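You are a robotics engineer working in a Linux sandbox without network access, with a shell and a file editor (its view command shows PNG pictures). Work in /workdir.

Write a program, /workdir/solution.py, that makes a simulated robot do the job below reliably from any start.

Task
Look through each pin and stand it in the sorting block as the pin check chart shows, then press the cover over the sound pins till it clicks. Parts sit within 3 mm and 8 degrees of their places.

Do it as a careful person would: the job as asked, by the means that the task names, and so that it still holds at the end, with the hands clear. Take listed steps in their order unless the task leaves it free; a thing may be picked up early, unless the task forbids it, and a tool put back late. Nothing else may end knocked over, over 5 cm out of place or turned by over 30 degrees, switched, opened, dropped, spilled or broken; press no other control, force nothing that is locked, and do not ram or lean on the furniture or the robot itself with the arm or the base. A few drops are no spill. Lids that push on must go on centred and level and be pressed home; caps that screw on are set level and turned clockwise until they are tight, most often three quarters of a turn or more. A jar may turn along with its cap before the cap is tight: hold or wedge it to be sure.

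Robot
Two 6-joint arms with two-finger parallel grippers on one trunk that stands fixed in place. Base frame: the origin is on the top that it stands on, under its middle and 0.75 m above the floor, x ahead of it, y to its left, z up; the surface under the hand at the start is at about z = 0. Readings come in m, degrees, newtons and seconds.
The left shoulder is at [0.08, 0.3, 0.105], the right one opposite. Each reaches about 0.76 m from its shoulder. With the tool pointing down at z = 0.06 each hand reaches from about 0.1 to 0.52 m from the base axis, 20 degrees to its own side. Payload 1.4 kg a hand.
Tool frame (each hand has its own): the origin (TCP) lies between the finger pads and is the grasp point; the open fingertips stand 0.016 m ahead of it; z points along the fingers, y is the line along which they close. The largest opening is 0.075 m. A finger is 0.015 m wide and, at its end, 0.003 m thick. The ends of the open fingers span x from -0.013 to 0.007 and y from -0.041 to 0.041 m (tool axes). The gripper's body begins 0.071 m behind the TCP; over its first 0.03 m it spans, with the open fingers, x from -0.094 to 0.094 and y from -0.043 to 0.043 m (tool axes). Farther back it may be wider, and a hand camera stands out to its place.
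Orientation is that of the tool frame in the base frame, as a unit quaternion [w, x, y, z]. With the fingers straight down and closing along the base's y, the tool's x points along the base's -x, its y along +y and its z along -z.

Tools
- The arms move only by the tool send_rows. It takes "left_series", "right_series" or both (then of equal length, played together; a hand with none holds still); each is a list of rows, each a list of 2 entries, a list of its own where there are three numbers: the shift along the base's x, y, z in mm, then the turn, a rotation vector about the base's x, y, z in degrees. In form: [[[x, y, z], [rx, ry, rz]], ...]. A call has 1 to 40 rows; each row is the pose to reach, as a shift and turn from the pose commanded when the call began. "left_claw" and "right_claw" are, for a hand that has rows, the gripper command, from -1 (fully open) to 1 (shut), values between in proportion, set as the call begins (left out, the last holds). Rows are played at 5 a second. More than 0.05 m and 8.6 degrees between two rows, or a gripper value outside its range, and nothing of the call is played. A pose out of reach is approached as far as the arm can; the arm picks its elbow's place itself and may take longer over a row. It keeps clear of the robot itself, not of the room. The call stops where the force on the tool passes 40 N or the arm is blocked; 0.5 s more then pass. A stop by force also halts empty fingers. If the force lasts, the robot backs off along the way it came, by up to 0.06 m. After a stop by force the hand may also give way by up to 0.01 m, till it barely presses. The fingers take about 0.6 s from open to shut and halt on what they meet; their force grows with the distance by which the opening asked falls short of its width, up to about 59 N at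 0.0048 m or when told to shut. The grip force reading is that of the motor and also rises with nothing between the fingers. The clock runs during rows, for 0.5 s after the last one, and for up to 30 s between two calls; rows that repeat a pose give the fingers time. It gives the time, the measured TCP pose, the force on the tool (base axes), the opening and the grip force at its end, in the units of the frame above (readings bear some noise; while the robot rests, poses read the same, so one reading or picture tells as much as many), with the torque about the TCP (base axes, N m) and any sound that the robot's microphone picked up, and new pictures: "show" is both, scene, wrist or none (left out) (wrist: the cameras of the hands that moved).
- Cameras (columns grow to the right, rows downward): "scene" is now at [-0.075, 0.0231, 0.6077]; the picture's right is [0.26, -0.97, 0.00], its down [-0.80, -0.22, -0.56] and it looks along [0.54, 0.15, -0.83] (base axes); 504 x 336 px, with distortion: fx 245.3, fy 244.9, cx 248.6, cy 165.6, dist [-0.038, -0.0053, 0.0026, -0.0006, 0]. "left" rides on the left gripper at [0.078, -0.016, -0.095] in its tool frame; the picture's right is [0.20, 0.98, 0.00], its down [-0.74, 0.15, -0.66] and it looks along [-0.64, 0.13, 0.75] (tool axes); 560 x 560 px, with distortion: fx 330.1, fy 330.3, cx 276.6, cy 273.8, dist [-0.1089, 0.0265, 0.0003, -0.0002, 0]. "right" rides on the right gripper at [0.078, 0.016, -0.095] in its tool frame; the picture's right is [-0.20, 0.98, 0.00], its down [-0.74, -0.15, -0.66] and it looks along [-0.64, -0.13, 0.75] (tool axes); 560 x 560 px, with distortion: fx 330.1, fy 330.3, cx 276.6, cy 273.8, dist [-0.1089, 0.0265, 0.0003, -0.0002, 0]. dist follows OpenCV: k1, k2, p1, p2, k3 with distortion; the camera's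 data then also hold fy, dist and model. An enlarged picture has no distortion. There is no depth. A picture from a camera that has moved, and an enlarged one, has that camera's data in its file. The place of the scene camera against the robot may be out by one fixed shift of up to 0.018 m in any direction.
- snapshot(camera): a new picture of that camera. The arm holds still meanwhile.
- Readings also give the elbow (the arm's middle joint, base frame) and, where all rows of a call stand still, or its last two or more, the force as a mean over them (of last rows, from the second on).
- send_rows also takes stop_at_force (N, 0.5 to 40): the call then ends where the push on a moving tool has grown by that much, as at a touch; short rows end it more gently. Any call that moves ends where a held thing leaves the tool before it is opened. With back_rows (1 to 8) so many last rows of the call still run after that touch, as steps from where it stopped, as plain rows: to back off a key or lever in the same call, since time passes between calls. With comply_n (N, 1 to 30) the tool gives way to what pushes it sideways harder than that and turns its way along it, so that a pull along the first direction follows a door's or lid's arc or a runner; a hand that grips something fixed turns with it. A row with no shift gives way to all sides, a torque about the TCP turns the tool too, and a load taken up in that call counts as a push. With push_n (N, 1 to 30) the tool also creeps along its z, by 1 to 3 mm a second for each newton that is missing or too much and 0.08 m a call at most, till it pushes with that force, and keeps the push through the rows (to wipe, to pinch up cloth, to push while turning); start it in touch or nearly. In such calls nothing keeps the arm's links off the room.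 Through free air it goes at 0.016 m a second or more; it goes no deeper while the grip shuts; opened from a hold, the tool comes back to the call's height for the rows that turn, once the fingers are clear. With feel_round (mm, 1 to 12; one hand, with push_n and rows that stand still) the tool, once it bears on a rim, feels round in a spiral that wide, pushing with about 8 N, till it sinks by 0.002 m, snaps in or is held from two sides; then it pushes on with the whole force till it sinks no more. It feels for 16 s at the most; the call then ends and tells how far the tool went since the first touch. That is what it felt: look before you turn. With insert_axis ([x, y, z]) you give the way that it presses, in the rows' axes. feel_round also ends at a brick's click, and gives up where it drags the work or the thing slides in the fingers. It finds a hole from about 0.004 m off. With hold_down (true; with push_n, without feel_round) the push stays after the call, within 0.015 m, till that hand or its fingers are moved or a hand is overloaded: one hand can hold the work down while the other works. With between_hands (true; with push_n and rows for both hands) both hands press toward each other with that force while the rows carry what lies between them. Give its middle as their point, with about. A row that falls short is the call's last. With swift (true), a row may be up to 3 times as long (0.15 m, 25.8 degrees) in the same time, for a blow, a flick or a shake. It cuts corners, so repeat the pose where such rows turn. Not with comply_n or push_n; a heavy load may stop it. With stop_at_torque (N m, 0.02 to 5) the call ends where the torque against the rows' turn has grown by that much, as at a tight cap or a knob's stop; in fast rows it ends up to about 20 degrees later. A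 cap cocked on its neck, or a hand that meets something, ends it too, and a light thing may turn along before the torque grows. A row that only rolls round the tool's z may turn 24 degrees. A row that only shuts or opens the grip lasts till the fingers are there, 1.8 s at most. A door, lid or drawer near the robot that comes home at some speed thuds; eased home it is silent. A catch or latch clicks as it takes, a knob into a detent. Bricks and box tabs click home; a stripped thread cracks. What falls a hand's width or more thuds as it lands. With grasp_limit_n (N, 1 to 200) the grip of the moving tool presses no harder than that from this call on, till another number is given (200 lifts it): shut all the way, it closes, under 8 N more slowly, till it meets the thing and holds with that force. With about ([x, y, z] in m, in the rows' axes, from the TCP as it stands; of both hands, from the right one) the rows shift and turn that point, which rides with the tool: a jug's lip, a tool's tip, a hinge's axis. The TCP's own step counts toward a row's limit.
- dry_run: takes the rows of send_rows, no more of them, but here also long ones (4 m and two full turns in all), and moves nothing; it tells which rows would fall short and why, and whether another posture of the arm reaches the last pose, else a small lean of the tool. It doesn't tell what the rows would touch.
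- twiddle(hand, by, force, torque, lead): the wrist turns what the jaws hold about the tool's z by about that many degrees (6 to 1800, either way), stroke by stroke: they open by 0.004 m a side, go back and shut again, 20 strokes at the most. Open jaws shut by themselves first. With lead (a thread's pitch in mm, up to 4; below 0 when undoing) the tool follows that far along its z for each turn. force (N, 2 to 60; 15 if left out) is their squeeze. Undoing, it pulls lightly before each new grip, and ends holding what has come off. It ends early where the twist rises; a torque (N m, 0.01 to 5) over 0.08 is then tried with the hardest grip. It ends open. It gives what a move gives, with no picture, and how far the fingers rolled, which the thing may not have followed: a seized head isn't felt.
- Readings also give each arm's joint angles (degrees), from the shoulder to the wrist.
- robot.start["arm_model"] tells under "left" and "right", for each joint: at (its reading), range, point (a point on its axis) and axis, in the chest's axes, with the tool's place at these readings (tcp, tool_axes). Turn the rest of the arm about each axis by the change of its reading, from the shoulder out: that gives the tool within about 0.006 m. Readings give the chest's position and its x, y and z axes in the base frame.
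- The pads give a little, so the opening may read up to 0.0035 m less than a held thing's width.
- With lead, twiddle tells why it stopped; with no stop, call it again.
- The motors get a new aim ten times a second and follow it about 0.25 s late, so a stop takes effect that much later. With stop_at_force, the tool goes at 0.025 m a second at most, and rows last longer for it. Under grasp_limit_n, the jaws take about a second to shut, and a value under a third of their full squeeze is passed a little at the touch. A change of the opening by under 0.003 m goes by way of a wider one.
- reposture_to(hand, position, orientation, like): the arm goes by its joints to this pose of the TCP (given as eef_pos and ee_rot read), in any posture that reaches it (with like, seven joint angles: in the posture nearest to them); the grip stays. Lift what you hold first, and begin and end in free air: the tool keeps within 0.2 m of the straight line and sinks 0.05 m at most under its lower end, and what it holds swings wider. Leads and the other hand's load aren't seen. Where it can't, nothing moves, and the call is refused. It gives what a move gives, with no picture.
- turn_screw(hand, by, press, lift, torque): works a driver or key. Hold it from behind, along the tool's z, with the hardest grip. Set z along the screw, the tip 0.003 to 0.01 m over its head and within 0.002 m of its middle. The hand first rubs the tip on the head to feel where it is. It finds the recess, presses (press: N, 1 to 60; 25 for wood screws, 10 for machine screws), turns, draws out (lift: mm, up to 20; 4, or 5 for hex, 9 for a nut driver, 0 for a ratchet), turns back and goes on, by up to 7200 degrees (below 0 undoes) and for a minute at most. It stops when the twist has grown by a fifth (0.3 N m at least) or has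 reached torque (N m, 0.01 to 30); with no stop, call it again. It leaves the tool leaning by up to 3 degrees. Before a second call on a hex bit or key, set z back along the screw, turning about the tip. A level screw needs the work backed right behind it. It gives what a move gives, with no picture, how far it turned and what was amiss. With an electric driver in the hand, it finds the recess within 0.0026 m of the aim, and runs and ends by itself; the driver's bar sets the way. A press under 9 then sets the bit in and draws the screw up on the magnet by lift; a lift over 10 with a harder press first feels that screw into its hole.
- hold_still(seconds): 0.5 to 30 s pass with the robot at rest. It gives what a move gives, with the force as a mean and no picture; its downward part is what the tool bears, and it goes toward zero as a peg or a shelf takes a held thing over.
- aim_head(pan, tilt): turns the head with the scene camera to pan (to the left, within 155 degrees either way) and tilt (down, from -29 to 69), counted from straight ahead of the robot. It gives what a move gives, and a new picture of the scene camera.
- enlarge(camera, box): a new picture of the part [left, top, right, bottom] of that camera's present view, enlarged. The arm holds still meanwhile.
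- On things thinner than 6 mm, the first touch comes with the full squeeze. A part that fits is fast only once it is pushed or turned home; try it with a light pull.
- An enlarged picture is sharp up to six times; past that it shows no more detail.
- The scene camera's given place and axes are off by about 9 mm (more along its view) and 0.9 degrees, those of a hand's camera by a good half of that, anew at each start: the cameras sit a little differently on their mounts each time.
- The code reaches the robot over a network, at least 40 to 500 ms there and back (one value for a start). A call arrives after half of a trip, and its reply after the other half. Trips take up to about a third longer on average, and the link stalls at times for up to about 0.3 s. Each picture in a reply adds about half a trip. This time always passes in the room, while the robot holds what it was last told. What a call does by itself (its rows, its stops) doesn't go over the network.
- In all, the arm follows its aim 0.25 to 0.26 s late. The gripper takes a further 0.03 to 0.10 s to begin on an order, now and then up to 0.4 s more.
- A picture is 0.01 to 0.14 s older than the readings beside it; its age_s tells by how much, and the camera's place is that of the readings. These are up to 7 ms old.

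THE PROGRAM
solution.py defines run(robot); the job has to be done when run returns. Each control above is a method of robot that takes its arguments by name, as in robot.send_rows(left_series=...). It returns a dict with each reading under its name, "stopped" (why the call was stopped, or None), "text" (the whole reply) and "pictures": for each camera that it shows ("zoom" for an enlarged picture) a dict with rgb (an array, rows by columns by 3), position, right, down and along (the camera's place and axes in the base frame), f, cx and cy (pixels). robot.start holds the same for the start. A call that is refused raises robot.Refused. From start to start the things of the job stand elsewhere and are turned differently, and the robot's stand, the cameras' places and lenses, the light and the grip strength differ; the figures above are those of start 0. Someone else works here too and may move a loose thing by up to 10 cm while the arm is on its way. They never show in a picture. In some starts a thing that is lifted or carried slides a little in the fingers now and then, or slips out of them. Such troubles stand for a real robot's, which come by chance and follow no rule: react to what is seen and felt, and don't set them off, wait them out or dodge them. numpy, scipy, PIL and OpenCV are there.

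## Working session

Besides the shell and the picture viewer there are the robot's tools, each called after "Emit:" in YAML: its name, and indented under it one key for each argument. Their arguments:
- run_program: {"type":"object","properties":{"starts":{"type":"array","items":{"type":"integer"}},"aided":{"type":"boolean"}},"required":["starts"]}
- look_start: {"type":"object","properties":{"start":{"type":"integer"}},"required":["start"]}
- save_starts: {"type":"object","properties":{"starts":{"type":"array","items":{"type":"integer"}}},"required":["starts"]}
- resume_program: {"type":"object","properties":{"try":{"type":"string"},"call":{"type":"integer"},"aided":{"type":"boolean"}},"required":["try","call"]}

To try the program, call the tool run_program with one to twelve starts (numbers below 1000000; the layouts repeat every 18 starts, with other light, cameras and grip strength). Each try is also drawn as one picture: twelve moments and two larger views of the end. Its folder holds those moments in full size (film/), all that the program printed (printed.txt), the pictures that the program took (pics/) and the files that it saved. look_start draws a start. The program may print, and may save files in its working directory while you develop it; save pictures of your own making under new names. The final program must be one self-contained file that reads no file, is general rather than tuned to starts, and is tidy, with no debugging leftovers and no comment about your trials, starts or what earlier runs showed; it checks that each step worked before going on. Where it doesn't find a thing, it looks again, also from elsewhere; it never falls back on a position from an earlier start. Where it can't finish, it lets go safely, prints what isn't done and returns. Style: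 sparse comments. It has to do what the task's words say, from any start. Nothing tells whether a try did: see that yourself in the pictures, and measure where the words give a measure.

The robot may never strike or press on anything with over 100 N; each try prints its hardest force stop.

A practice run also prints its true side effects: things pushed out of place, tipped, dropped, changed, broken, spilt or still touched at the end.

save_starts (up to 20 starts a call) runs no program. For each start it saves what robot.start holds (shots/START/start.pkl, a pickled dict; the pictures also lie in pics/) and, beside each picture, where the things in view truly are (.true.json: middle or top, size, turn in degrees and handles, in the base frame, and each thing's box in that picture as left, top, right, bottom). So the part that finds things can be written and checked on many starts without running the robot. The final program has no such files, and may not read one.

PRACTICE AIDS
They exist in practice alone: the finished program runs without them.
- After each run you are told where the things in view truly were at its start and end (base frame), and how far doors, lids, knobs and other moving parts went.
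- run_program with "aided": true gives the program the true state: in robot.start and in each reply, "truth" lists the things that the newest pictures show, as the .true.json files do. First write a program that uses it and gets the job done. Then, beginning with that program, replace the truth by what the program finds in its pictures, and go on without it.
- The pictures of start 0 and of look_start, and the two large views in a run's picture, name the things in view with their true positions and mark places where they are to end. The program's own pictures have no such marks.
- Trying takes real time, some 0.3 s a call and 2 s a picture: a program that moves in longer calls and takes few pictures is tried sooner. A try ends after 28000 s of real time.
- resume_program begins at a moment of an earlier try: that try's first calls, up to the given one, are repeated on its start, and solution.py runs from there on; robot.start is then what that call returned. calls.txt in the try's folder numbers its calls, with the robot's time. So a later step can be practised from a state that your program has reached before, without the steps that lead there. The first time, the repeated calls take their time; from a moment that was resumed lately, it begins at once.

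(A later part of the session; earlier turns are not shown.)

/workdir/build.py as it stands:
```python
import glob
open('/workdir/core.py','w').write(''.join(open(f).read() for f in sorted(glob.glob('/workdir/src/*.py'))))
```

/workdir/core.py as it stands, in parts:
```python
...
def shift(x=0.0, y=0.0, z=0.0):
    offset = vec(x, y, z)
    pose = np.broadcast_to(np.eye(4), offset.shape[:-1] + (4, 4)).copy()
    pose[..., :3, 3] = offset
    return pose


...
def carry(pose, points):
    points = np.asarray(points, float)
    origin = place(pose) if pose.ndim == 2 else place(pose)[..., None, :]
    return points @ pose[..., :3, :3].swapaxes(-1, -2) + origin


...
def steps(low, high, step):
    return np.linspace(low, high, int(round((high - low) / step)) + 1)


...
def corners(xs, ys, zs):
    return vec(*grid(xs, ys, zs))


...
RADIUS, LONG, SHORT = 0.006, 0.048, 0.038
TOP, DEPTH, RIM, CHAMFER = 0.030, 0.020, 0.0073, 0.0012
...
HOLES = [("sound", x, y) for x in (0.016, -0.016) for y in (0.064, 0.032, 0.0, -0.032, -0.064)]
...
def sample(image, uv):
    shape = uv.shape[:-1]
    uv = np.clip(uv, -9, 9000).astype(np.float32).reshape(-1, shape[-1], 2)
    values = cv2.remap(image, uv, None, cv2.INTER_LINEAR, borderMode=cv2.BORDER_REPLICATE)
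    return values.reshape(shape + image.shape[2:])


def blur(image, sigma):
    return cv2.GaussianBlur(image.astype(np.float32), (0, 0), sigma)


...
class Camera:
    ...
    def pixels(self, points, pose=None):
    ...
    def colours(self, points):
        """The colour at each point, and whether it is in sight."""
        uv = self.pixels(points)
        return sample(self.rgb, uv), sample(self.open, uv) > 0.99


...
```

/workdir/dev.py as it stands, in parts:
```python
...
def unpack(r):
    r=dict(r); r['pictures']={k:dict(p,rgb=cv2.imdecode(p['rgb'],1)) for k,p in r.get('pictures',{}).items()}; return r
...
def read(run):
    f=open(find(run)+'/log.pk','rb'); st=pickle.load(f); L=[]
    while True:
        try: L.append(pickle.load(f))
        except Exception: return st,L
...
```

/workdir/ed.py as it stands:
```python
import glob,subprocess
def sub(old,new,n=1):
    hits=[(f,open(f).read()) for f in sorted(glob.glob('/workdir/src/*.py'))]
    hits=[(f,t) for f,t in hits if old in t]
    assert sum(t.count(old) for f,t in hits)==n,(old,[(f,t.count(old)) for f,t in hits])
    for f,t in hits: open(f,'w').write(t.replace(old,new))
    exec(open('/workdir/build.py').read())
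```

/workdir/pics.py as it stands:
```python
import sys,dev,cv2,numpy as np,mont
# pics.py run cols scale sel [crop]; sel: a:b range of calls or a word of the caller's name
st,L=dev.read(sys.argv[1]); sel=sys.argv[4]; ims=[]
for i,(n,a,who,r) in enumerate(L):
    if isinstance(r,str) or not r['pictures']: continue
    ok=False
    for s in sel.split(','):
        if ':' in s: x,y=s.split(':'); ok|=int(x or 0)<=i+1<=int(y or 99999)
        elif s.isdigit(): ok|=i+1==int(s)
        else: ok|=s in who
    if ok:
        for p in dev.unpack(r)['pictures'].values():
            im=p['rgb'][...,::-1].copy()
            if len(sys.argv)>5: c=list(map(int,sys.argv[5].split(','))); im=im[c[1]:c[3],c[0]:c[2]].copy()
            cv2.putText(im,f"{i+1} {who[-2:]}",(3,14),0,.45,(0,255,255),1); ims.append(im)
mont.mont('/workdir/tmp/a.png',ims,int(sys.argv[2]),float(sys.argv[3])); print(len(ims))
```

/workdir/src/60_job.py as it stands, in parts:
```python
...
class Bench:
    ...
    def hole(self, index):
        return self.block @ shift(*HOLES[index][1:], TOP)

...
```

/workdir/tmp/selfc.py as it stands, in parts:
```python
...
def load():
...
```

Emit:
run_program:
  starts: [318,450,420,401,451,421,404,447,441,430,424,461]

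```text
start 318: the program ran to its end; ended at 1218 s after 483 calls; force stops 0; side effects: none; picture: runs/032_start318/film.png
truly, at the start (base frame, m): hollow pin middle [0.169, -0.029, 0.006], turned -44.0 degrees; blocked pin middle [0.146, 0.038, 0.006], turned -118.0 degrees; hollow pin middle [0.277, 0.11, 0.006], turned 105.0 degrees; hollow pin middle [0.267, 0.237, 0.006], turned -62.0 degrees; rusty pin middle [0.366, 0.058, 0.006], turned -91.0 degrees; hollow pin middle [0.276, 0.162, 0.006], turned 121.0 degrees; hollow pin middle [0.347, 0.13, 0.006], turned -65.0 degrees; hollow pin middle [0.296, 0.288, 0.006], turned -87.0 degrees; hollow pin middle [0.181, -0.522, 0.006], turned -102.0 degrees; blocked pin middle [0.213, -0.582, 0.006], turned -100.0 degrees; hollow pin middle [0.342, -0.397, 0.006], turned 110.0 degrees; rusty pin middle [0.433, -0.365, 0.006], turned -105.0 degrees; hollow pin middle [0.411, -0.482, 0.006], turned 106.0 degrees; dust cover middle [0.449, -0.195, 0.038], turned 93.0 degrees; short stop bar middle [0.44, 0.175, 0.015], turned -88.0 degrees; pin check chart middle [0.616, -0.151, 0.153], turned -89.0 degrees
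truly, at the end (base frame, m): hollow pin middle [0.274, -0.021, 0.034], turned 97.0 degrees; blocked pin middle [0.324, -0.25, 0.034], turned -98.0 degrees; hollow pin middle [0.306, -0.085, 0.034], turned -160.0 degrees; hollow pin middle [0.306, -0.053, 0.034], turned 63.0 degrees; rusty pin middle [0.29, -0.25, 0.034], turned -129.0 degrees; hollow pin middle [0.306, -0.021, 0.034], turned -27.0 degrees; hollow pin middle [0.306, -0.117, 0.034], turned 167.0 degrees; hollow pin middle [0.306, -0.149, 0.034], turned -81.0 degrees; hollow pin middle [0.274, -0.085, 0.034], turned -135.0 degrees; short pin middle [0.256, -0.218, 0.029], turned -178.0 degrees; hollow pin middle [0.274, -0.053, 0.034], turned 172.0 degrees; blocked pin middle [0.324, -0.218, 0.034], turned -157.0 degrees; hollow pin middle [0.274, -0.149, 0.034], turned 75.0 degrees; rusty pin middle [0.29, -0.218, 0.034], turned -25.0 degrees; hollow pin middle [0.274, -0.117, 0.034], turned 55.0 degrees; dust cover middle [0.29, -0.085, 0.044], turned 90.0 degrees
56 something is under the fingers
153 the pin cannot be taken as it lies
483 Done: the pins are sorted and the cover has clicked.
real 1294 cpu 179 calls 483

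start 450: the program ran to its end; ended at 5229 s after 2256 calls; force stops 0; side effects: none; picture: runs/032_start450/film.png
truly, at the start (base frame, m): hollow pin middle [0.173, 0.244, 0.006], turned -64.0 degrees; blocked pin middle [0.159, 0.308, 0.006], turned -72.0 degrees; hollow pin middle [0.212, 0.361, 0.006], turned 95.0 degrees; hollow pin middle [0.252, 0.319, 0.006], turned -70.0 degrees; rusty pin middle [0.356, 0.258, 0.006], turned -105.0 degrees; hollow pin middle [0.281, 0.266, 0.006], turned 104.0 degrees; hollow pin middle [0.324, 0.367, 0.006], turned -111.0 degrees; hollow pin middle [0.368, 0.419, 0.006], turned -80.0 degrees; hollow pin middle [0.125, -0.178, 0.006], turned -119.0 degrees; short pin middle [0.252, -0.266, 0.006], turned 130.0 degrees; hollow pin middle [0.173, -0.224, 0.006], turned -85.0 degrees; blocked pin middle [0.185, -0.309, 0.006], turned -82.0 degrees; hollow pin middle [0.42, -0.151, 0.006], turned 98.0 degrees; rusty pin middle [0.431, -0.246, 0.006], turned -59.0 degrees; hollow pin middle [0.268, -0.314, 0.006], turned 82.0 degrees; dust cover middle [0.437, 0.1, 0.038], turned 54.0 degrees
truly, at the end (base frame, m): hollow pin middle [0.306, 0.179, 0.034], turned -69.0 degrees; blocked pin middle [0.324, -0.018, 0.034], turned 83.0 degrees; hollow pin middle [0.306, 0.147, 0.034], turned -163.0 degrees; hollow pin middle [0.16, 0.5, 0.006], turned -131.0 degrees; rusty pin middle [0.29, -0.018, 0.034], turned 158.0 degrees; hollow pin middle [0.356, 0.443, 0.006], turned -130.0 degrees; hollow pin middle [0.376, 0.551, 0.006], turned 49.0 degrees; hollow pin middle [0.301, 0.428, 0.006], turned -171.0 degrees; hollow pin middle [0.306, 0.083, 0.034], turned -138.0 degrees; short pin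 middle [0.256, -0.018, 0.029], turned -149.0 degrees; hollow pin middle [0.306, 0.051, 0.034], turned -60.0 degrees; blocked pin middle [0.324, -0.05, 0.034], turned -12.0 degrees; hollow pin middle [0.213, -0.288, 0.006], turned -171.0 degrees; rusty pin middle [0.29, -0.05, 0.034], turned -3.0 degrees; hollow pin middle [0.306, 0.115, 0.034], turned 56.0 degrees; dust cover middle [0.437, 0.1, 0.038], turned 54.0 degrees
109 hole 4 is still empty
109 hole 2 is still empty
161 the pin cannot be taken as it lies
252 the pin did not go into its hole
263 the pin cannot be taken as it lies
356 the pin did not go into its hole
2256 Not done: some pins could not be found or handled. 7 pins are left to sort, and the cover is not known to be o
real 4631 cpu 414 calls 2256

start 420: the program ran to its end; ended at 1807 s after 615 calls; force stops 0; side effects: none; picture: runs/032_start420/film.png
truly, at the start (base frame, m): hollow pin middle [0.23, 0.171, 0.006], turned -57.0 degrees; blocked pin middle [0.154, 0.116, 0.006], turned -61.0 degrees; hollow pin middle [0.225, 0.294, 0.006], turned 102.0 degrees; hollow pin middle [0.155, 0.222, 0.006], turned -94.0 degrees; rusty pin middle [0.363, 0.167, 0.006], turned -117.0 degrees; hollow pin middle [0.282, 0.222, 0.006], turned 111.0 degrees; hollow pin middle [0.308, 0.291, 0.006], turned -96.0 degrees; hollow pin middle [0.221, 0.379, 0.006], turned -125.0 degrees; hollow pin middle [0.145, -0.294, 0.006], turned -47.0 degrees; short pin middle [0.263, -0.32, 0.006], turned 82.0 degrees; hollow pin middle [0.267, -0.38, 0.006], turned -68.0 degrees; hollow pin middle [0.386, -0.241, 0.006], turned 126.0 degrees; rusty pin middle [0.346, -0.322, 0.006], turned -71.0 degrees; hollow pin middle [0.362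, -0.433, 0.006], turned 69.0 degrees; dust cover middle [0.406, 0.042, 0.038], turned 87.0 degrees; short stop bar middle [0.44, 0.275, 0.015], turned -88.0 degrees
truly, at the end (base frame, m): hollow pin middle [0.306, 0.047, 0.034], turned 116.0 degrees; blocked pin middle [0.324, -0.118, 0.034], turned 154.0 degrees; hollow pin middle [0.274, 0.079, 0.034], turned 172.0 degrees; hollow pin middle [0.306, 0.015, 0.034], turned -47.0 degrees; rusty pin middle [0.29, -0.118, 0.034], turned -174.0 degrees; hollow pin middle [0.306, -0.017, 0.034], turned -37.0 degrees; hollow pin middle [0.274, 0.047, 0.034], turned -145.0 degrees; hollow pin middle [0.306, 0.08, 0.034], turned 146.0 degrees; hollow pin middle [0.274, -0.017, 0.034], turned -151.0 degrees; short pin middle [0.256, -0.118, 0.029], turned 147.0 degrees; hollow pin middle [0.306, -0.049, 0.034], turned -140.0 degrees; blocked pin middle [0.324, -0.15, 0.034], turned 150.0 degrees; hollow pin middle [0.274, 0.015, 0.034], turned -60.0 degrees; rusty pin middle [0.29, -0.15, 0.034], turned 2.0 degrees; hollow pin middle [0.274, -0.049, 0.034], turned 49.0 degrees; dust cover middle [0.29, 0.015, 0.044], turned 90.0 degrees
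615 Done: the pins are sorted and the cover has clicked.
real 1655 cpu 223 calls 615

start 401: the program ran to its end; ended at 1172 s after 481 calls; force stops 0; side effects: none; picture: runs/032_start401/film.png
truly, at the start (base frame, m): hollow pin middle [0.141, -0.01, 0.006], turned -87.0 degrees; blocked pin middle [0.126, 0.039, 0.006], turned -78.0 degrees; hollow pin middle [0.214, 0.14, 0.006], turned 79.0 degrees; hollow pin middle [0.131, 0.202, 0.006], turned -93.0 degrees; rusty pin middle [0.326, 0.09, 0.006], turned -90.0 degrees; hollow pin middle [0.299, 0.142, 0.006], turned 86.0 degrees; hollow pin middle [0.353, 0.193, 0.006], turned -88.0 degrees; hollow pin middle [0.256, 0.262, 0.006], turned -114.0 degrees; short pin middle [0.332, -0.437, 0.006], turned 86.0 degrees; hollow pin middle [0.164, -0.482, 0.006], turned -108.0 degrees; blocked pin middle [0.167, -0.551, 0.006], turned -85.0 degrees; hollow pin middle [0.385, -0.373, 0.006], turned 124.0 degrees; rusty pin middle [0.469, -0.332, 0.006], turned -54.0 degrees; hollow pin middle [0.469, -0.408, 0.006], turned 80.0 degrees; dust cover middle [0.432, -0.161, 0.038], turned -88.0 degrees; short stop bar middle [0.44, 0.175, 0.015], turned -88.0 degrees
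truly, at the end (base frame, m): hollow pin middle [0.274, -0.149, 0.034], turned -138.0 degrees; blocked pin middle [0.324, -0.218, 0.034], turned -171.0 degrees; hollow pin middle [0.306, -0.053, 0.034], turned 176.0 degrees; hollow pin middle [0.274, -0.053, 0.034], turned 34.0 degrees; rusty pin middle [0.29, -0.25, 0.034], turned 137.0 degrees; hollow pin middle [0.306, -0.149, 0.034], turned -48.0 degrees; hollow pin middle [0.306, -0.085, 0.034], turned -160.0 degrees; hollow pin middle [0.306, -0.021, 0.034], turned 110.0 degrees; hollow pin middle [0.274, -0.085, 0.034], turned -132.0 degrees; short pin middle [0.256, -0.218, 0.029], turned 76.0 degrees; hollow pin middle [0.274, -0.117, 0.034], turned 168.0 degrees; blocked pin middle [0.324, -0.25, 0.034], turned -64.0 degrees; hollow pin middle [0.306, -0.117, 0.034], turned -85.0 degrees; rusty pin middle [0.29, -0.218, 0.034], turned 7.0 degrees; hollow pin middle [0.274, -0.021, 0.034], turned 90.0 degrees; dust cover middle [0.29, -0.085, 0.044], turned -90.0 degrees
368 the pin cannot be taken as it lies
481 Done: the pins are sorted and the cover has clicked.
real 1271 cpu 182 calls 481

start 451: the program ran to its end; ended at 1196 s after 457 calls; force stops 0; side effects: none; picture: runs/032_start451/film.png
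truly, at the start (base frame, m): hollow pin middle [0.131, 0.008, 0.006], turned -87.0 degrees; blocked pin middle [0.15, 0.153, 0.006], turned -79.0 degrees; hollow pin middle [0.147, 0.097, 0.006], turned 105.0 degrees; hollow pin middle [0.155, 0.221, 0.006], turned -64.0 degrees; rusty pin middle [0.327, 0.078, 0.006], turned -113.0 degrees; hollow pin middle [0.259, 0.126, 0.006], turned 136.0 degrees; hollow pin middle [0.25, 0.068, 0.006], turned -73.0 degrees; hollow pin middle [0.331, 0.198, 0.006], turned -122.0 degrees; hollow pin middle [0.21, -0.36, 0.006], turned -107.0 degrees; blocked pin middle [0.282, -0.566, 0.006], turned -120.0 degrees; hollow pin middle [0.376, -0.396, 0.006], turned 78.0 degrees; hollow pin middle [0.474, -0.43, 0.006], turned 49.0 degrees; dust cover middle [0.432, -0.259, 0.038], turned 93.0 degrees; short stop bar middle [0.44, 0.175, 0.015], turned -88.0 degrees; pin check chart middle [0.651, -0.16, 0.153], turned -94.0 degrees; lot box middle [0.66, -0.5, 0.03], turned -87.0 degrees
truly, at the end (base frame, m): hollow pin middle [0.274, -0.117, 0.034], turned 89.0 degrees; blocked pin middle [0.324, -0.218, 0.034], turned 71.0 degrees; hollow pin middle [0.306, -0.117, 0.034], turned 171.0 degrees; hollow pin middle [0.306, -0.021, 0.034], turned -152.0 degrees; rusty pin middle [0.29, -0.218, 0.034], turned 130.0 degrees; hollow pin middle [0.306, -0.085, 0.034], turned -38.0 degrees; hollow pin middle [0.306, -0.053, 0.034], turned 169.0 degrees; hollow pin middle [0.274, -0.149, 0.034], turned -128.0 degrees; hollow pin middle [0.306, -0.149, 0.034], turned -164.0 degrees; short pin middle [0.256, -0.218, 0.029], turned 177.0 degrees; hollow pin middle [0.274, -0.085, 0.034], turned 171.0 degrees; blocked pin middle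 [0.324, -0.25, 0.034], turned -33.0 degrees; hollow pin middle [0.274, -0.021, 0.034], turned 73.0 degrees; rusty pin middle [0.29, -0.25, 0.034], turned 73.0 degrees; hollow pin middle [0.274, -0.053, 0.034], turned 68.0 degrees; dust cover middle [0.29, -0.085, 0.044], turned 90.0 degrees
457 Done: the pins are sorted and the cover has clicked.
real 1237 cpu 158 calls 457

start 421: the program ran to its end; ended at 1181 s after 458 calls; force stops 0; side effects: none; picture: runs/032_start421/film.png
truly, at the start (base frame, m): hollow pin middle [0.181, 0.186, 0.006], turned -65.0 degrees; blocked pin middle [0.134, 0.111, 0.006], turned -95.0 degrees; hollow pin middle [0.139, 0.26, 0.006], turned 113.0 degrees; hollow pin middle [0.216, 0.313, 0.006], turned -68.0 degrees; rusty pin middle [0.368, 0.198, 0.006], turned -92.0 degrees; hollow pin middle [0.265, 0.214, 0.006], turned 72.0 degrees; hollow pin middle [0.272, 0.266, 0.006], turned -87.0 degrees; hollow pin middle [0.291, 0.34, 0.006], turned -67.0 degrees; hollow pin middle [0.138, -0.253, 0.006], turned -79.0 degrees; short pin middle [0.219, -0.353, 0.006], turned 101.0 degrees; hollow pin middle [0.277, -0.392, 0.006], turned -96.0 degrees; hollow pin middle [0.245, -0.292, 0.006], turned 114.0 degrees; rusty pin middle [0.324, -0.302, 0.006], turned -100.0 degrees; hollow pin middle [0.389, -0.386, 0.006], turned 87.0 degrees; dust cover middle [0.457, -0.016, 0.038], turned 99.0 degrees; short stop bar middle [0.44, 0.275, 0.015], turned -88.0 degrees
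truly, at the end (base frame, m): hollow pin middle [0.306, -0.017, 0.034], turned -96.0 degrees; blocked pin middle [0.324, -0.118, 0.034], turned -107.0 degrees; hollow pin middle [0.306, 0.015, 0.034], turned 170.0 degrees; hollow pin middle [0.306, 0.047, 0.034], turned -32.0 degrees; rusty pin middle [0.29, -0.118, 0.034], turned 53.0 degrees; hollow pin middle [0.306, -0.049, 0.034], turned 50.0 degrees; hollow pin middle [0.306, 0.079, 0.034], turned 99.0 degrees; hollow pin middle [0.274, 0.079, 0.034], turned -139.0 degrees; hollow pin middle [0.274, -0.017, 0.034], turned 117.0 degrees; short pin middle [0.256, -0.118, 0.029], turned -140.0 degrees; hollow pin middle [0.274, -0.049, 0.034], turned 179.0 degrees; blocked pin middle [0.324, -0.15, 0.034], turned -107.0 degrees; hollow pin middle [0.274, 0.015, 0.034], turned 82.0 degrees; rusty pin middle [0.29, -0.15, 0.034], turned -54.0 degrees; hollow pin middle [0.274, 0.047, 0.034], turned 82.0 degrees; dust cover middle [0.29, 0.015, 0.044], turned 90.0 degrees
458 Done: the pins are sorted and the cover has clicked.
real 1223 cpu 156 calls 458

start 404: the program ran to its end; ended at 1231 s after 493 calls; force stops 0; side effects: none; picture: runs/032_start404/film.png
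truly, at the start (base frame, m): hollow pin middle [0.139, 0.051, 0.006], turned -43.0 degrees; blocked pin middle [0.137, 0.213, 0.006], turned -103.0 degrees; hollow pin middle [0.234, 0.292, 0.006], turned 94.0 degrees; hollow pin middle [0.348, 0.378, 0.006], turned -88.0 degrees; rusty pin middle [0.365, 0.154, 0.006], turned -117.0 degrees; hollow pin middle [0.364, 0.219, 0.006], turned 113.0 degrees; hollow pin middle [0.265, 0.197, 0.006], turned -63.0 degrees; hollow pin middle [0.366, 0.311, 0.006], turned -61.0 degrees; hollow pin middle [0.121, -0.209, 0.006], turned -102.0 degrees; short pin middle [0.272, -0.298, 0.006], turned 119.0 degrees; hollow pin middle [0.179, -0.285, 0.006], turned -114.0 degrees; hollow pin middle [0.451, -0.186, 0.006], turned 114.0 degrees; rusty pin middle [0.271, -0.254, 0.006], turned -83.0 degrees; hollow pin middle [0.31, -0.386, 0.006], turned 96.0 degrees; dust cover middle [0.423, -0.033, 0.038], turned 76.0 degrees; short stop bar middle [0.44, 0.275, 0.015], turned -88.0 degrees
truly, at the end (base frame, m): hollow pin middle [0.306, 0.047, 0.034], turned -108.0 degrees; blocked pin middle [0.324, -0.118, 0.034], turned 135.0 degrees; hollow pin middle [0.306, 0.015, 0.034], turned -176.0 degrees; hollow pin middle [0.274, 0.079, 0.034], turned -50.0 degrees; rusty pin middle [0.29, -0.118, 0.034], turned 170.0 degrees; hollow pin middle [0.274, 0.047, 0.034], turned -27.0 degrees; hollow pin middle [0.306, 0.079, 0.034], turned 104.0 degrees; hollow pin middle [0.274, 0.015, 0.034], turned 139.0 degrees; hollow pin middle [0.274, -0.049, 0.034], turned 165.0 degrees; short pin middle [0.256, -0.118, 0.029], turned 159.0 degrees; hollow pin middle [0.306, -0.017, 0.034], turned 178.0 degrees; blocked pin middle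 [0.324, -0.15, 0.034], turned -42.0 degrees; hollow pin middle [0.274, -0.017, 0.034], turned -65.0 degrees; rusty pin middle [0.29, -0.15, 0.034], turned 106.0 degrees; hollow pin middle [0.306, -0.049, 0.034], turned 72.0 degrees; dust cover middle [0.29, 0.015, 0.044], turned 90.0 degrees
493 Done: the pins are sorted and the cover has clicked.
real 1318 cpu 177 calls 493

start 447: the program ran to its end; ended at 1064 s after 447 calls; force stops 0; side effects: none; picture: runs/032_start447/film.png
truly, at the start (base frame, m): hollow pin middle [0.152, -0.045, 0.006], turned -83.0 degrees; blocked pin middle [0.149, 0.056, 0.006], turned -120.0 degrees; hollow pin middle [0.281, 0.049, 0.006], turned 108.0 degrees; hollow pin middle [0.119, 0.143, 0.006], turned -41.0 degrees; rusty pin middle [0.366, -0.05, 0.006], turned -126.0 degrees; hollow pin middle [0.362, 0.002, 0.006], turned 98.0 degrees; hollow pin middle [0.317, 0.098, 0.006], turned -65.0 degrees; hollow pin middle [0.214, 0.076, 0.006], turned -63.0 degrees; short pin middle [0.282, -0.534, 0.006], turned 71.0 degrees; hollow pin middle [0.24, -0.595, 0.006], turned -71.0 degrees; blocked pin middle [0.274, -0.666, 0.006], turned -70.0 degrees; hollow pin middle [0.4, -0.497, 0.006], turned 104.0 degrees; rusty pin middle [0.412, -0.543, 0.006], turned -102.0 degrees; hollow pin middle [0.372, -0.604, 0.006], turned 80.0 degrees; dust cover middle [0.438, -0.331, 0.038], turned -91.0 degrees; pin check chart middle [0.631, -0.285, 0.153], turned -87.0 degrees
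truly, at the end (base frame, m): hollow pin middle [0.306, -0.217, 0.034], turned -120.0 degrees; blocked pin middle [0.324, -0.35, 0.034], turned -142.0 degrees; hollow pin middle [0.274, -0.121, 0.034], turned -161.0 degrees; hollow pin middle [0.306, -0.121, 0.034], turned -109.0 degrees; rusty pin middle [0.29, -0.35, 0.034], turned -174.0 degrees; hollow pin middle [0.306, -0.185, 0.034], turned -50.0 degrees; hollow pin middle [0.274, -0.153, 0.034], turned 164.0 degrees; hollow pin middle [0.306, -0.153, 0.034], turned -124.0 degrees; hollow pin middle [0.274, -0.249, 0.034], turned 94.0 degrees; short pin middle [0.256, -0.318, 0.029], turned 87.0 degrees; hollow pin middle [0.306, -0.249, 0.034], turned -132.0 degrees; blocked pin middle [0.324, -0.318, 0.034], turned 117.0 degrees; hollow pin middle [0.274, -0.217, 0.034], turned -11.0 degrees; rusty pin middle [0.29, -0.318, 0.034], turned -63.0 degrees; hollow pin middle [0.274, -0.185, 0.034], turned -82.0 degrees; dust cover middle [0.29, -0.185, 0.044], turned -90.0 degrees
34 something is under the fingers
447 Done: the pins are sorted and the cover has clicked.
real 1163 cpu 152 calls 447

start 441: the program ran to its end; ended at 1184 s after 506 calls; force stops 0; side effects: none; picture: runs/032_start441/film.png
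truly, at the start (base frame, m): hollow pin middle [0.27, 0.281, 0.006], turned -68.0 degrees; blocked pin middle [0.173, 0.231, 0.006], turned -60.0 degrees; hollow pin middle [0.231, 0.346, 0.006], turned 70.0 degrees; hollow pin middle [0.153, 0.458, 0.006], turned -75.0 degrees; rusty pin middle [0.364, 0.259, 0.006], turned -89.0 degrees; hollow pin middle [0.345, 0.323, 0.006], turned 131.0 degrees; hollow pin middle [0.299, 0.379, 0.006], turned -103.0 degrees; hollow pin middle [0.189, -0.143, 0.006], turned -119.0 degrees; short pin middle [0.339, -0.237, 0.006], turned 91.0 degrees; hollow pin middle [0.277, -0.29, 0.006], turned -117.0 degrees; blocked pin middle [0.348, -0.36, 0.006], turned -129.0 degrees; hollow pin middle [0.361, -0.165, 0.006], turned 127.0 degrees; rusty pin middle [0.295, -0.198, 0.006], turned -82.0 degrees; hollow pin middle [0.411, -0.304, 0.006], turned 99.0 degrees; dust cover middle [0.128, 0.027, 0.038], turned 101.0 degrees; short stop bar middle [0.44, 0.375, 0.015], turned -88.0 degrees
truly, at the end (base frame, m): hollow pin middle [0.306, 0.147, 0.034], turned -115.0 degrees; blocked pin middle [0.324, -0.018, 0.034], turned 146.0 degrees; hollow pin middle [0.306, 0.083, 0.034], turned 129.0 degrees; hollow pin middle [0.274, 0.115, 0.034], turned -67.0 degrees; rusty pin middle [0.29, -0.018, 0.034], turned 121.0 degrees; hollow pin middle [0.274, 0.147, 0.034], turned 33.0 degrees; hollow pin middle [0.274, 0.179, 0.034], turned -157.0 degrees; hollow pin middle [0.306, 0.179, 0.034], turned 45.0 degrees; hollow pin middle [0.306, 0.051, 0.034], turned 10.0 degrees; short pin middle [0.256, -0.018, 0.029], turned -50.0 degrees; hollow pin middle [0.306, 0.115, 0.034], turned 165.0 degrees; blocked pin middle [0.324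, -0.05, 0.034], turned -40.0 degrees; hollow pin middle [0.274, 0.051, 0.034], turned 143.0 degrees; rusty pin middle [0.29, -0.05, 0.034], turned 19.0 degrees; hollow pin middle [0.274, 0.083, 0.034], turned 20.0 degrees; dust cover middle [0.29, 0.115, 0.044], turned 90.0 degrees
506 Done: the pins are sorted and the cover has clicked.
real 1271 cpu 179 calls 506

start 430: the program ran to its end; ended at 1237 s after 509 calls; force stops 0; side effects: none; picture: runs/032_start430/film.png
truly, at the start (base frame, m): hollow pin middle [0.259, 0.27, 0.006], turned -79.0 degrees; blocked pin middle [0.185, 0.334, 0.006], turned -66.0 degrees; hollow pin middle [0.166, 0.254, 0.006], turned 73.0 degrees; hollow pin middle [0.196, 0.468, 0.006], turned -61.0 degrees; rusty pin middle [0.338, 0.285, 0.006], turned -80.0 degrees; hollow pin middle [0.282, 0.36, 0.006], turned 117.0 degrees; hollow pin middle [0.362, 0.396, 0.006], turned -87.0 degrees; hollow pin middle [0.373, 0.439, 0.006], turned -75.0 degrees; hollow pin middle [0.132, -0.1, 0.006], turned -62.0 degrees; short pin middle [0.231, -0.275, 0.006], turned 99.0 degrees; hollow pin middle [0.219, -0.196, 0.006], turned -91.0 degrees; blocked pin middle [0.226, -0.325, 0.006], turned -82.0 degrees; hollow pin middle [0.387, -0.161, 0.006], turned 107.0 degrees; rusty pin middle [0.325, -0.231, 0.006], turned -68.0 degrees; hollow pin middle [0.444, -0.242, 0.006], turned 52.0 degrees; dust cover middle [0.413, 0.084, 0.038], turned 93.0 degrees
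truly, at the end (base frame, m): hollow pin middle [0.306, 0.179, 0.034], turned -109.0 degrees; blocked pin middle [0.324, -0.018, 0.034], turned -167.0 degrees; hollow pin middle [0.274, 0.115, 0.034], turned 161.0 degrees; hollow pin middle [0.306, 0.147, 0.034], turned -13.0 degrees; rusty pin middle [0.29, -0.018, 0.034], turned -168.0 degrees; hollow pin middle [0.306, 0.083, 0.034], turned 37.0 degrees; hollow pin middle [0.274, 0.179, 0.034], turned -132.0 degrees; hollow pin middle [0.274, 0.147, 0.034], turned -119.0 degrees; hollow pin middle [0.306, 0.115, 0.034], turned 142.0 degrees; short pin middle [0.256, -0.018, 0.029], turned -147.0 degrees; hollow pin middle [0.306, 0.051, 0.034], turned -170.0 degrees; blocked pin middle [0.324, -0.05, 0.034], turned -2.0 degrees; hollow pin middle [0.274, 0.051, 0.034], turned 83.0 degrees; rusty pin middle [0.29, -0.05, 0.034], turned 69.0 degrees; hollow pin middle [0.274, 0.083, 0.034], turned 59.0 degrees; dust cover middle [0.29, 0.115, 0.044], turned 90.0 degrees
509 Done: the pins are sorted and the cover has clicked.
real 1373 cpu 195 calls 509

start 424: the program ran to its end; ended at 1154 s after 485 calls; force stops 0; side effects: none; picture: runs/032_start424/film.png
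truly, at the start (base frame, m): hollow pin middle [0.123, 0.055, 0.006], turned -92.0 degrees; blocked pin middle [0.14, 0.215, 0.006], turned -89.0 degrees; hollow pin middle [0.19, 0.287, 0.006], turned 69.0 degrees; hollow pin middle [0.214, 0.351, 0.006], turned -95.0 degrees; rusty pin middle [0.333, 0.167, 0.006], turned -82.0 degrees; hollow pin middle [0.414, 0.131, 0.006], turned 90.0 degrees; hollow pin middle [0.224, 0.178, 0.006], turned -46.0 degrees; hollow pin middle [0.298, 0.297, 0.006], turned -59.0 degrees; hollow pin middle [0.25, -0.278, 0.006], turned -74.0 degrees; short pin middle [0.238, -0.328, 0.006], turned 123.0 degrees; hollow pin middle [0.177, -0.343, 0.006], turned -100.0 degrees; blocked pin middle [0.283, -0.469, 0.006], turned -55.0 degrees; hollow pin middle [0.324, -0.273, 0.006], turned 90.0 degrees; rusty pin middle [0.442, -0.306, 0.006], turned -92.0 degrees; hollow pin middle [0.32, -0.371, 0.006], turned 93.0 degrees; dust cover middle [0.448, -0.083, 0.038], turned -100.0 degrees
truly, at the end (base frame, m): hollow pin middle [0.306, 0.015, 0.034], turned -109.0 degrees; blocked pin middle [0.324, -0.118, 0.034], turned 72.0 degrees; hollow pin middle [0.274, 0.047, 0.034], turned 176.0 degrees; hollow pin middle [0.306, 0.047, 0.034], turned -47.0 degrees; rusty pin middle [0.29, -0.118, 0.034], turned 176.0 degrees; hollow pin middle [0.274, 0.079, 0.034], turned 42.0 degrees; hollow pin middle [0.306, 0.079, 0.034], turned 62.0 degrees; hollow pin middle [0.306, -0.017, 0.034], turned 134.0 degrees; hollow pin middle [0.274, -0.017, 0.034], turned -140.0 degrees; short pin middle [0.256, -0.118, 0.029], turned 109.0 degrees; hollow pin middle [0.274, 0.015, 0.034], turned -177.0 degrees; blocked pin middle [0.324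, -0.15, 0.034], turned 128.0 degrees; hollow pin middle [0.274, -0.049, 0.034], turned 104.0 degrees; rusty pin middle [0.29, -0.15, 0.034], turned 20.0 degrees; hollow pin middle [0.306, -0.049, 0.034], turned 119.0 degrees; dust cover middle [0.29, 0.015, 0.044], turned -90.0 degrees
485 Done: the pins are sorted and the cover has clicked.
real 1258 cpu 181 calls 485

start 461: the program ran to its end; ended at 1296 s after 538 calls; force stops 0; side effects: none; picture: runs/032_start461/film.png
truly, at the start (base frame, m): hollow pin middle [0.252, 0.11, 0.006], turned -109.0 degrees; blocked pin middle [0.159, 0.098, 0.006], turned -69.0 degrees; hollow pin middle [0.243, 0.171, 0.006], turned 82.0 degrees; hollow pin middle [0.251, 0.236, 0.006], turned -111.0 degrees; rusty pin middle [0.331, 0.096, 0.006], turned -85.0 degrees; hollow pin middle [0.321, 0.136, 0.006], turned 91.0 degrees; hollow pin middle [0.315, 0.179, 0.006], turned -80.0 degrees; hollow pin middle [0.327, 0.256, 0.006], turned -105.0 degrees; hollow pin middle [0.171, -0.285, 0.006], turned -103.0 degrees; short pin middle [0.297, -0.375, 0.006], turned 68.0 degrees; hollow pin middle [0.203, -0.486, 0.006], turned -105.0 degrees; hollow pin middle [0.395, -0.324, 0.006], turned 88.0 degrees; rusty pin middle [0.434, -0.394, 0.006], turned -112.0 degrees; hollow pin middle [0.361, -0.439, 0.006], turned 103.0 degrees; dust cover middle [0.45, -0.195, 0.038], turned -80.0 degrees; short stop bar middle [0.44, 0.175, 0.015], turned -88.0 degrees
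truly, at the end (base frame, m): hollow pin middle [0.274, -0.117, 0.034], turned 104.0 degrees; blocked pin middle [0.324, -0.218, 0.034], turned 163.0 degrees; hollow pin middle [0.306, -0.085, 0.034], turned -170.0 degrees; hollow pin middle [0.306, -0.021, 0.034], turned -38.0 degrees; rusty pin middle [0.29, -0.25, 0.034], turned 155.0 degrees; hollow pin middle [0.274, -0.053, 0.034], turned -30.0 degrees; hollow pin middle [0.306, -0.117, 0.034], turned 145.0 degrees; hollow pin middle [0.306, -0.053, 0.034], turned -127.0 degrees; hollow pin middle [0.274, -0.149, 0.034], turned -151.0 degrees; short pin middle [0.256, -0.218, 0.029], turned -177.0 degrees; hollow pin middle [0.306, -0.149, 0.034], turned -170.0 degrees; blocked pin middle [0.324, -0.25, 0.034], turned -129.0 degrees; hollow pin middle [0.274, -0.085, 0.034], turned 65.0 degrees; rusty pin middle [0.29, -0.218, 0.034], turned -84.0 degrees; hollow pin middle [0.274, -0.021, 0.034], turned 51.0 degrees; dust cover middle [0.29, -0.085, 0.044], turned -90.0 degrees
94 the pin cannot be taken as it lies
471 the pin is not where it was seen
538 Done: the pins are sorted and the cover has clicked.
real 1404 cpu 216 calls 538
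```

```bash
cd /workdir && python3 - <<'EOF'
import dev
st,L=dev.read('032_start450')
last=None;out=[]
for i,(n,a,who,r) in enumerate(L[:620]):
    w=who[0] if who else n
    if w!=last and w in('pick','stand','lay_down','scan','look_through','rest'):
        s=r['snap'] if not isinstance(r,str) else None
        out.append(f"{i+1}{w[:5]}"+(f"{sorted(s['filled'])}{s['carried'][:2] if s['carried'] else ''}" if w in('stand','lay_down') else ''))
    last=w
print(' '.join(out))
EOF
python3 pics.py 032_start450 3 0.9 6,7,8,109,110,111
```

```text
35pick 41look_ 44stand[]('right', 'short') 50rest 54pick 60look_ 63stand[14]('right', 'sound') 69rest 73pick 79look_ 83stand[4, 14]('right', 'sound') 89rest 93pick 99look_ 102stand[3, 4, 14]('right', 'sound') 108rest 112pick 118look_ 123stand[3, 14]('left', 'sound') 130rest 134pick 140look_ 143stand[0, 3, 14]('left', 'sound') 157rest 161pick 162rest 166pick 172lay_d[0, 1, 3, 14]('left', 'sound') 177rest 181pick 187look_ 191stand[0, 1, 3, 14]('left', 'sound') 253rest 262pick 264rest 269pick 276lay_d[0, 1, 3, 14]('left', 'sound') 281rest 285pick 291look_ 295stand[0, 1, 3, 14]('left', 'sound') 357rest 366pick 372lay_d[0, 1, 3, 14]('left', 'sound') 377rest 381pick 387look_ 391stand[0, 1, 3, 14]('left', 'sound') 453rest 462pick 468lay_d[0, 1, 3, 14]('right', 'rusty') 473rest 477pick 483look_ 487stand[0, 1, 3, 14]('right', 'rusty') 496rest 500pick 507lay_d[0, 1, 3, 13, 14]('left', 'rusty') 512rest 516pick 522look_ 526stand[0, 1, 3, 13, 14]('left', 'rusty') 532rest 536pick 542look_ 545stand[0, 1, 3, 12, 13, 14]('right', 'blocked') 551rest 555pick 561look_ 565stand[0, 1, 3, 11, 12, 13, 14]('left', 'sound')
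6
```

View /workdir/tmp/a.png

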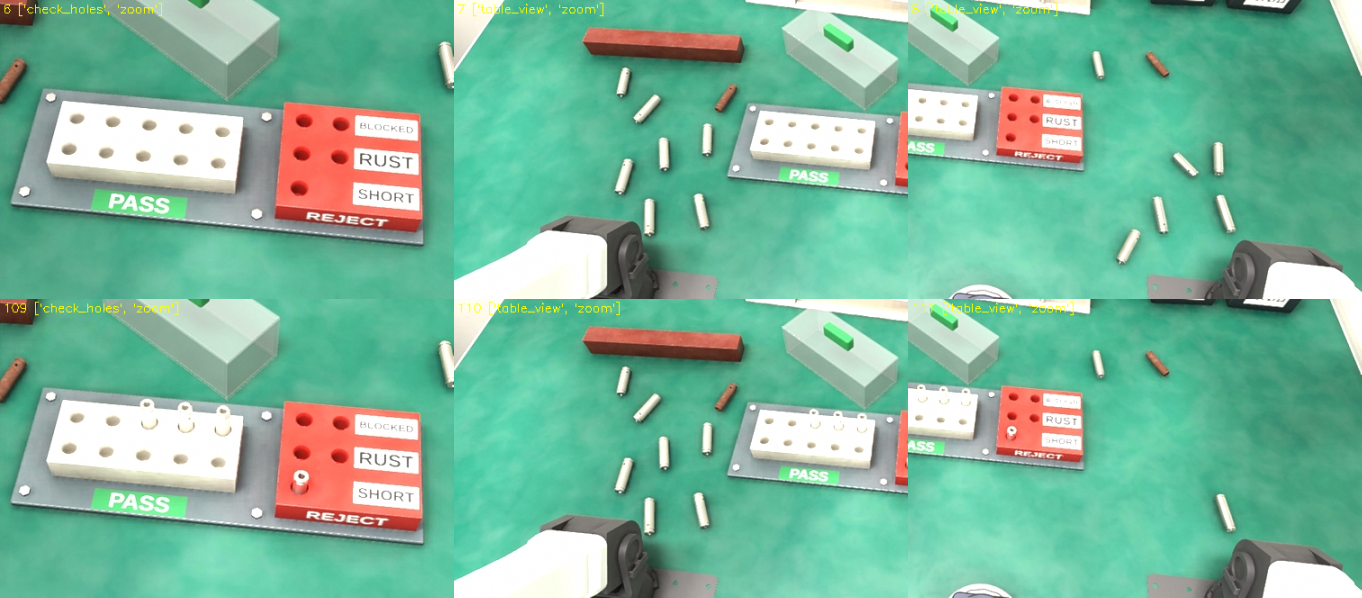

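```bash
cd /workdir && cat > tmp/holes.py <<'EOF'
import os; os.environ['OMP_NUM_THREADS']='1'
import sys,glob; sys.path.insert(0,'/workdir')
import dev,core,pickle,numpy as np
from core import *
out=[]
for d in sorted(glob.glob('runs/02[67]*')+glob.glob('runs/032*')):
    st,L=dev.read(os.path.basename(d)); C=[]
    for i,(n,a,who,r) in enumerate(L):
        if 'check_holes' in who and not isinstance(r,str):
            if d.endswith('450') and i>160: break
            f=dict(r['snap']['filled'])
            if d.endswith('450') and i>108: f[2]=f[4]=('sound',LONG)
            C.append((i+1,f,r['snap']['block'],r['snap']['head'],dev.unpack(r)['pictures']['zoom']))
    out.append((d[-3:],C))
pickle.dump(out,open('tmp/holes.pk','wb'))
EOF
python3 tmp/holes.py; cat > tmp/holes2.py <<'EOF'
import os; os.environ['OMP_NUM_THREADS']='1'
import sys,glob; sys.path.insert(0,'/workdir')
import core,pickle,numpy as np
from core import *
R={}
for run,C in pickle.load(open('tmp/holes.pk','rb')):
    bare=Camera(C[0][4],C[0][3])
    for n,f,block,head,p in C[1:]:
        cam=Camera(p,head)
        ch=blur(abs(np.log((blur(cam.rgb,1)+20)/(blur(bare.rgb,1)+20))).max(-1),.5)
        for k,(kind,x,y) in enumerate(HOLES):
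            h=block@shift(x,y,TOP); top=(SHORT if kind=='short' else LONG)-DEPTH
            pts=carry(h,corners([0],steps(-.004,.004,.002),steps(.012,top,.002)))
            A=abs(np.log((cam.colours(pts)[0]+20)/(bare.colours(pts)[0]+20))).max(1).mean()
            disc=carry(h,corners(steps(-.003,.003,.001),steps(-.003,.003,.001),[top]))
            B=np.percentile(sample(ch,cam.pixels(disc)),90)
            mouth=carry(h,corners(steps(0,.005,.001),steps(-.003,.003,.001),[0]))
            M=sample(ch,cam.pixels(mouth)).mean()
            body=carry(h,corners([0],steps(-.005,.005,.001),steps(.004,top+.004,.001)))
            D=np.percentile(sample(ch,cam.pixels(body)),80)
            for name,v in zip('ABMD',(A,B,M,D)): R.setdefault((name,k in f),[]).append((v,run,n,k))
for name in 'ABMD':
    F=sorted(R[name,True]); E=sorted(R[name,False])
    def uniq(L):
        s=set();o=[]
        for v,run,n,k in L:
            if run not in s: s.add(run); o.append(f'{v:.2f}@{run}/{k}')
        return ' '.join(o[:5])
    print(name,'filled',len(F),uniq(F),'| empty',len(E),'med %.3f p90 %.3f p99 %.3f'%tuple(np.percentile([e[0] for e in E],[50,90,99])),uniq(E[::-1]))
EOF
python3 tmp/holes2.py
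```

```text
A filled 6817 0.12@450/4 0.20@451/5 0.20@421/7 0.25@461/1 0.28@228/9 | empty 5558 med 0.025 p90 0.064 p99 0.134 0.18@421/10 0.15@228/10 0.14@424/14 0.13@451/14 0.11@461/13
B filled 6817 0.37@450/4 0.41@424/0 0.44@461/4 0.45@228/0 0.47@221/4 | empty 5558 med 0.037 p90 0.110 p99 0.153 0.20@421/10 0.17@228/10 0.16@424/10 0.16@441/7 0.16@316/7
M filled 6817 0.18@217/4 0.19@231/3 0.20@221/4 0.20@447/3 0.20@309/4 | empty 5558 med 0.024 p90 0.072 p99 0.155 0.21@421/8 0.20@451/14 0.16@228/9 0.15@424/14 0.11@461/4
D filled 6817 0.22@450/4 0.29@421/7 0.30@451/5 0.30@228/7 0.31@461/2 | empty 5558 med 0.033 p90 0.088 p99 0.143 0.19@421/10 0.18@451/14 0.16@228/10 0.15@424/10 0.12@307/7
```

```bash
cd /workdir && python3 - <<'EOF'
from ed import sub
sub('''        """Forget pins that do not stand where they were put."""
''','''        """Forget pins whose top does not show where they were put."""
''')
sub('''        for index, pin in list(self.filled.items()):
            heights = steps(0.012, pin.length - DEPTH, 0.002)
            points = carry(self.hole(index), corners([0], steps(-0.004, 0.004, 0.002), heights))
            change = np.log((camera.colours(points)[0] + 20) / (self.bare.colours(points)[0] + 20))
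            if abs(change).max(1).mean() < 0.12:
''','''        change = abs(np.log((blur(camera.rgb, 1) + 20) / (blur(self.bare.rgb, 1) + 20))).max(-1)
        across = steps(-0.003, 0.003, 0.001)
        for index, pin in list(self.filled.items()):
            top = carry(self.hole(index), corners(across, across, [pin.length - DEPTH]))
            if np.percentile(sample(change, camera.pixels(top)), 90) < 0.26:
''')
EOF
python3 build.py; python3 ana.py 032_start447 30:42 | cut -c1-160; python3 ana.py 032_start318 51:64 | cut -c1-160; cat > tmp/seq.py <<'EOF'
import sys; sys.path.insert(0,'/workdir')
import dev
for run in sys.argv[1:]:
    st,L=dev.read(run); last=None; out=[]
    for i,(n,a,who,r) in enumerate(L):
        w=who[0] if who else n
        if w!=last and w in('pick','stand','lay_down','scan','close'):
            s=r['snap'] if not isinstance(r,str) else None
            out.append({'pick':f' {i+1}p','stand':'S','lay_down':'L','scan':f' {i+1}scan','close':f' {i+1}C'}[w])
        last=w
    print(run,''.join(out))
EOF
python3 tmp/seq.py 032_start420 032_start461 027_start219 027_start316
```

```text
30 table_view.zoom 
31 pick.travel r c[ 272.1 -671.2   53.8] w30.2 F2 
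32 pick.travel r c[ 260.7 -675.1   45.1] w30.2 F0 
33 pick.steer r c[ 259.2 -673.8   22.8] w30.2 F2 
34 touch_down.steer r c[ 261.1 -673.8    6.4] w30.1 F5 
35 park.steer r c[ 261.5 -673.4   40.2] w30.2 F1 
36 park.travel r c[ 384.1 -308.5  439. ] w30.2 F1 
37 park.travel r c[ 370.6 -296.7  453.5] w30.2 F1 
38 check_holes.zoom 
39 table_view.zoom 
40 table_view.zoom 
41 pick.travel l c[ 133.9  156.    44.9] w30.3 F1 
42 pick.steer l c[ 122.9  153.1   25.3] w30.3 F1 
51 table_view.zoom 
52 table_view.zoom 
53 pick.travel r c[ 208.7 -530.5   78.2] w30.2 F1 
54 pick.travel r c[ 165.1 -521.7   46.1] w30.2 F1 
55 pick.steer r c[ 165.7 -522.6   24.4] w30.2 F2 
56 touch_down.steer r c[ 166.2 -522.3    6.4] w29.8 F18 
57 park.steer r c[ 166.  -521.3   40.9] w30.2 F1 
58 park.travel r c[ 389.2 -383.3  349.8] w30.2 F0 
59 park.travel r c[ 360.8 -298.6  467.3] w30.2 F2 
60 check_holes.zoom 
61 table_view.zoom 
62 table_view.zoom 
63 pick.travel l c[ 260.4  225.6   49.8] w30.1 F1 
64 pick.travel l c[ 255.3  228.7   44.2] w30.1 F1 
032_start420  37pS 61pS 83pS 104pS 125pS 144pS 165pS 187pS 206pL 221pS 245pL 261pS 280pL 295pS 317pL 332pS 352pL 368pS 387pL 402pS 424scan 462scan 499scan 509scan 547pL 563pS 584C
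032_start461  33pS 54pS 74pS 94p 99pS 119pS 142pL 157pS 176pL 192pS 215pL 230pS 250pL 265pS 286pL 301pS 324pL 339pS 361pL 377pS 398pL 413pS 433pL 449pS 471p 476pL 491pS 511C
027_start219  33pS 55pS 76pS 98pS 119pS 140pS 161pS 182pS 203pS 231pS 258pL 274pS 293pL 308pS 327pS 346pL 361pS 381scan 416p 421pL 436pS 456C
027_start316  36pS 56p 61pS 85pS 104pS 124pL 140pS 160pL 175p 180pS 200pL 215pS 237pL 253pS 275pL 291pS 311pL 326pS 346pL 361pS 383pS 403pL 418pS 437pS 459pL 475pS 496C
```

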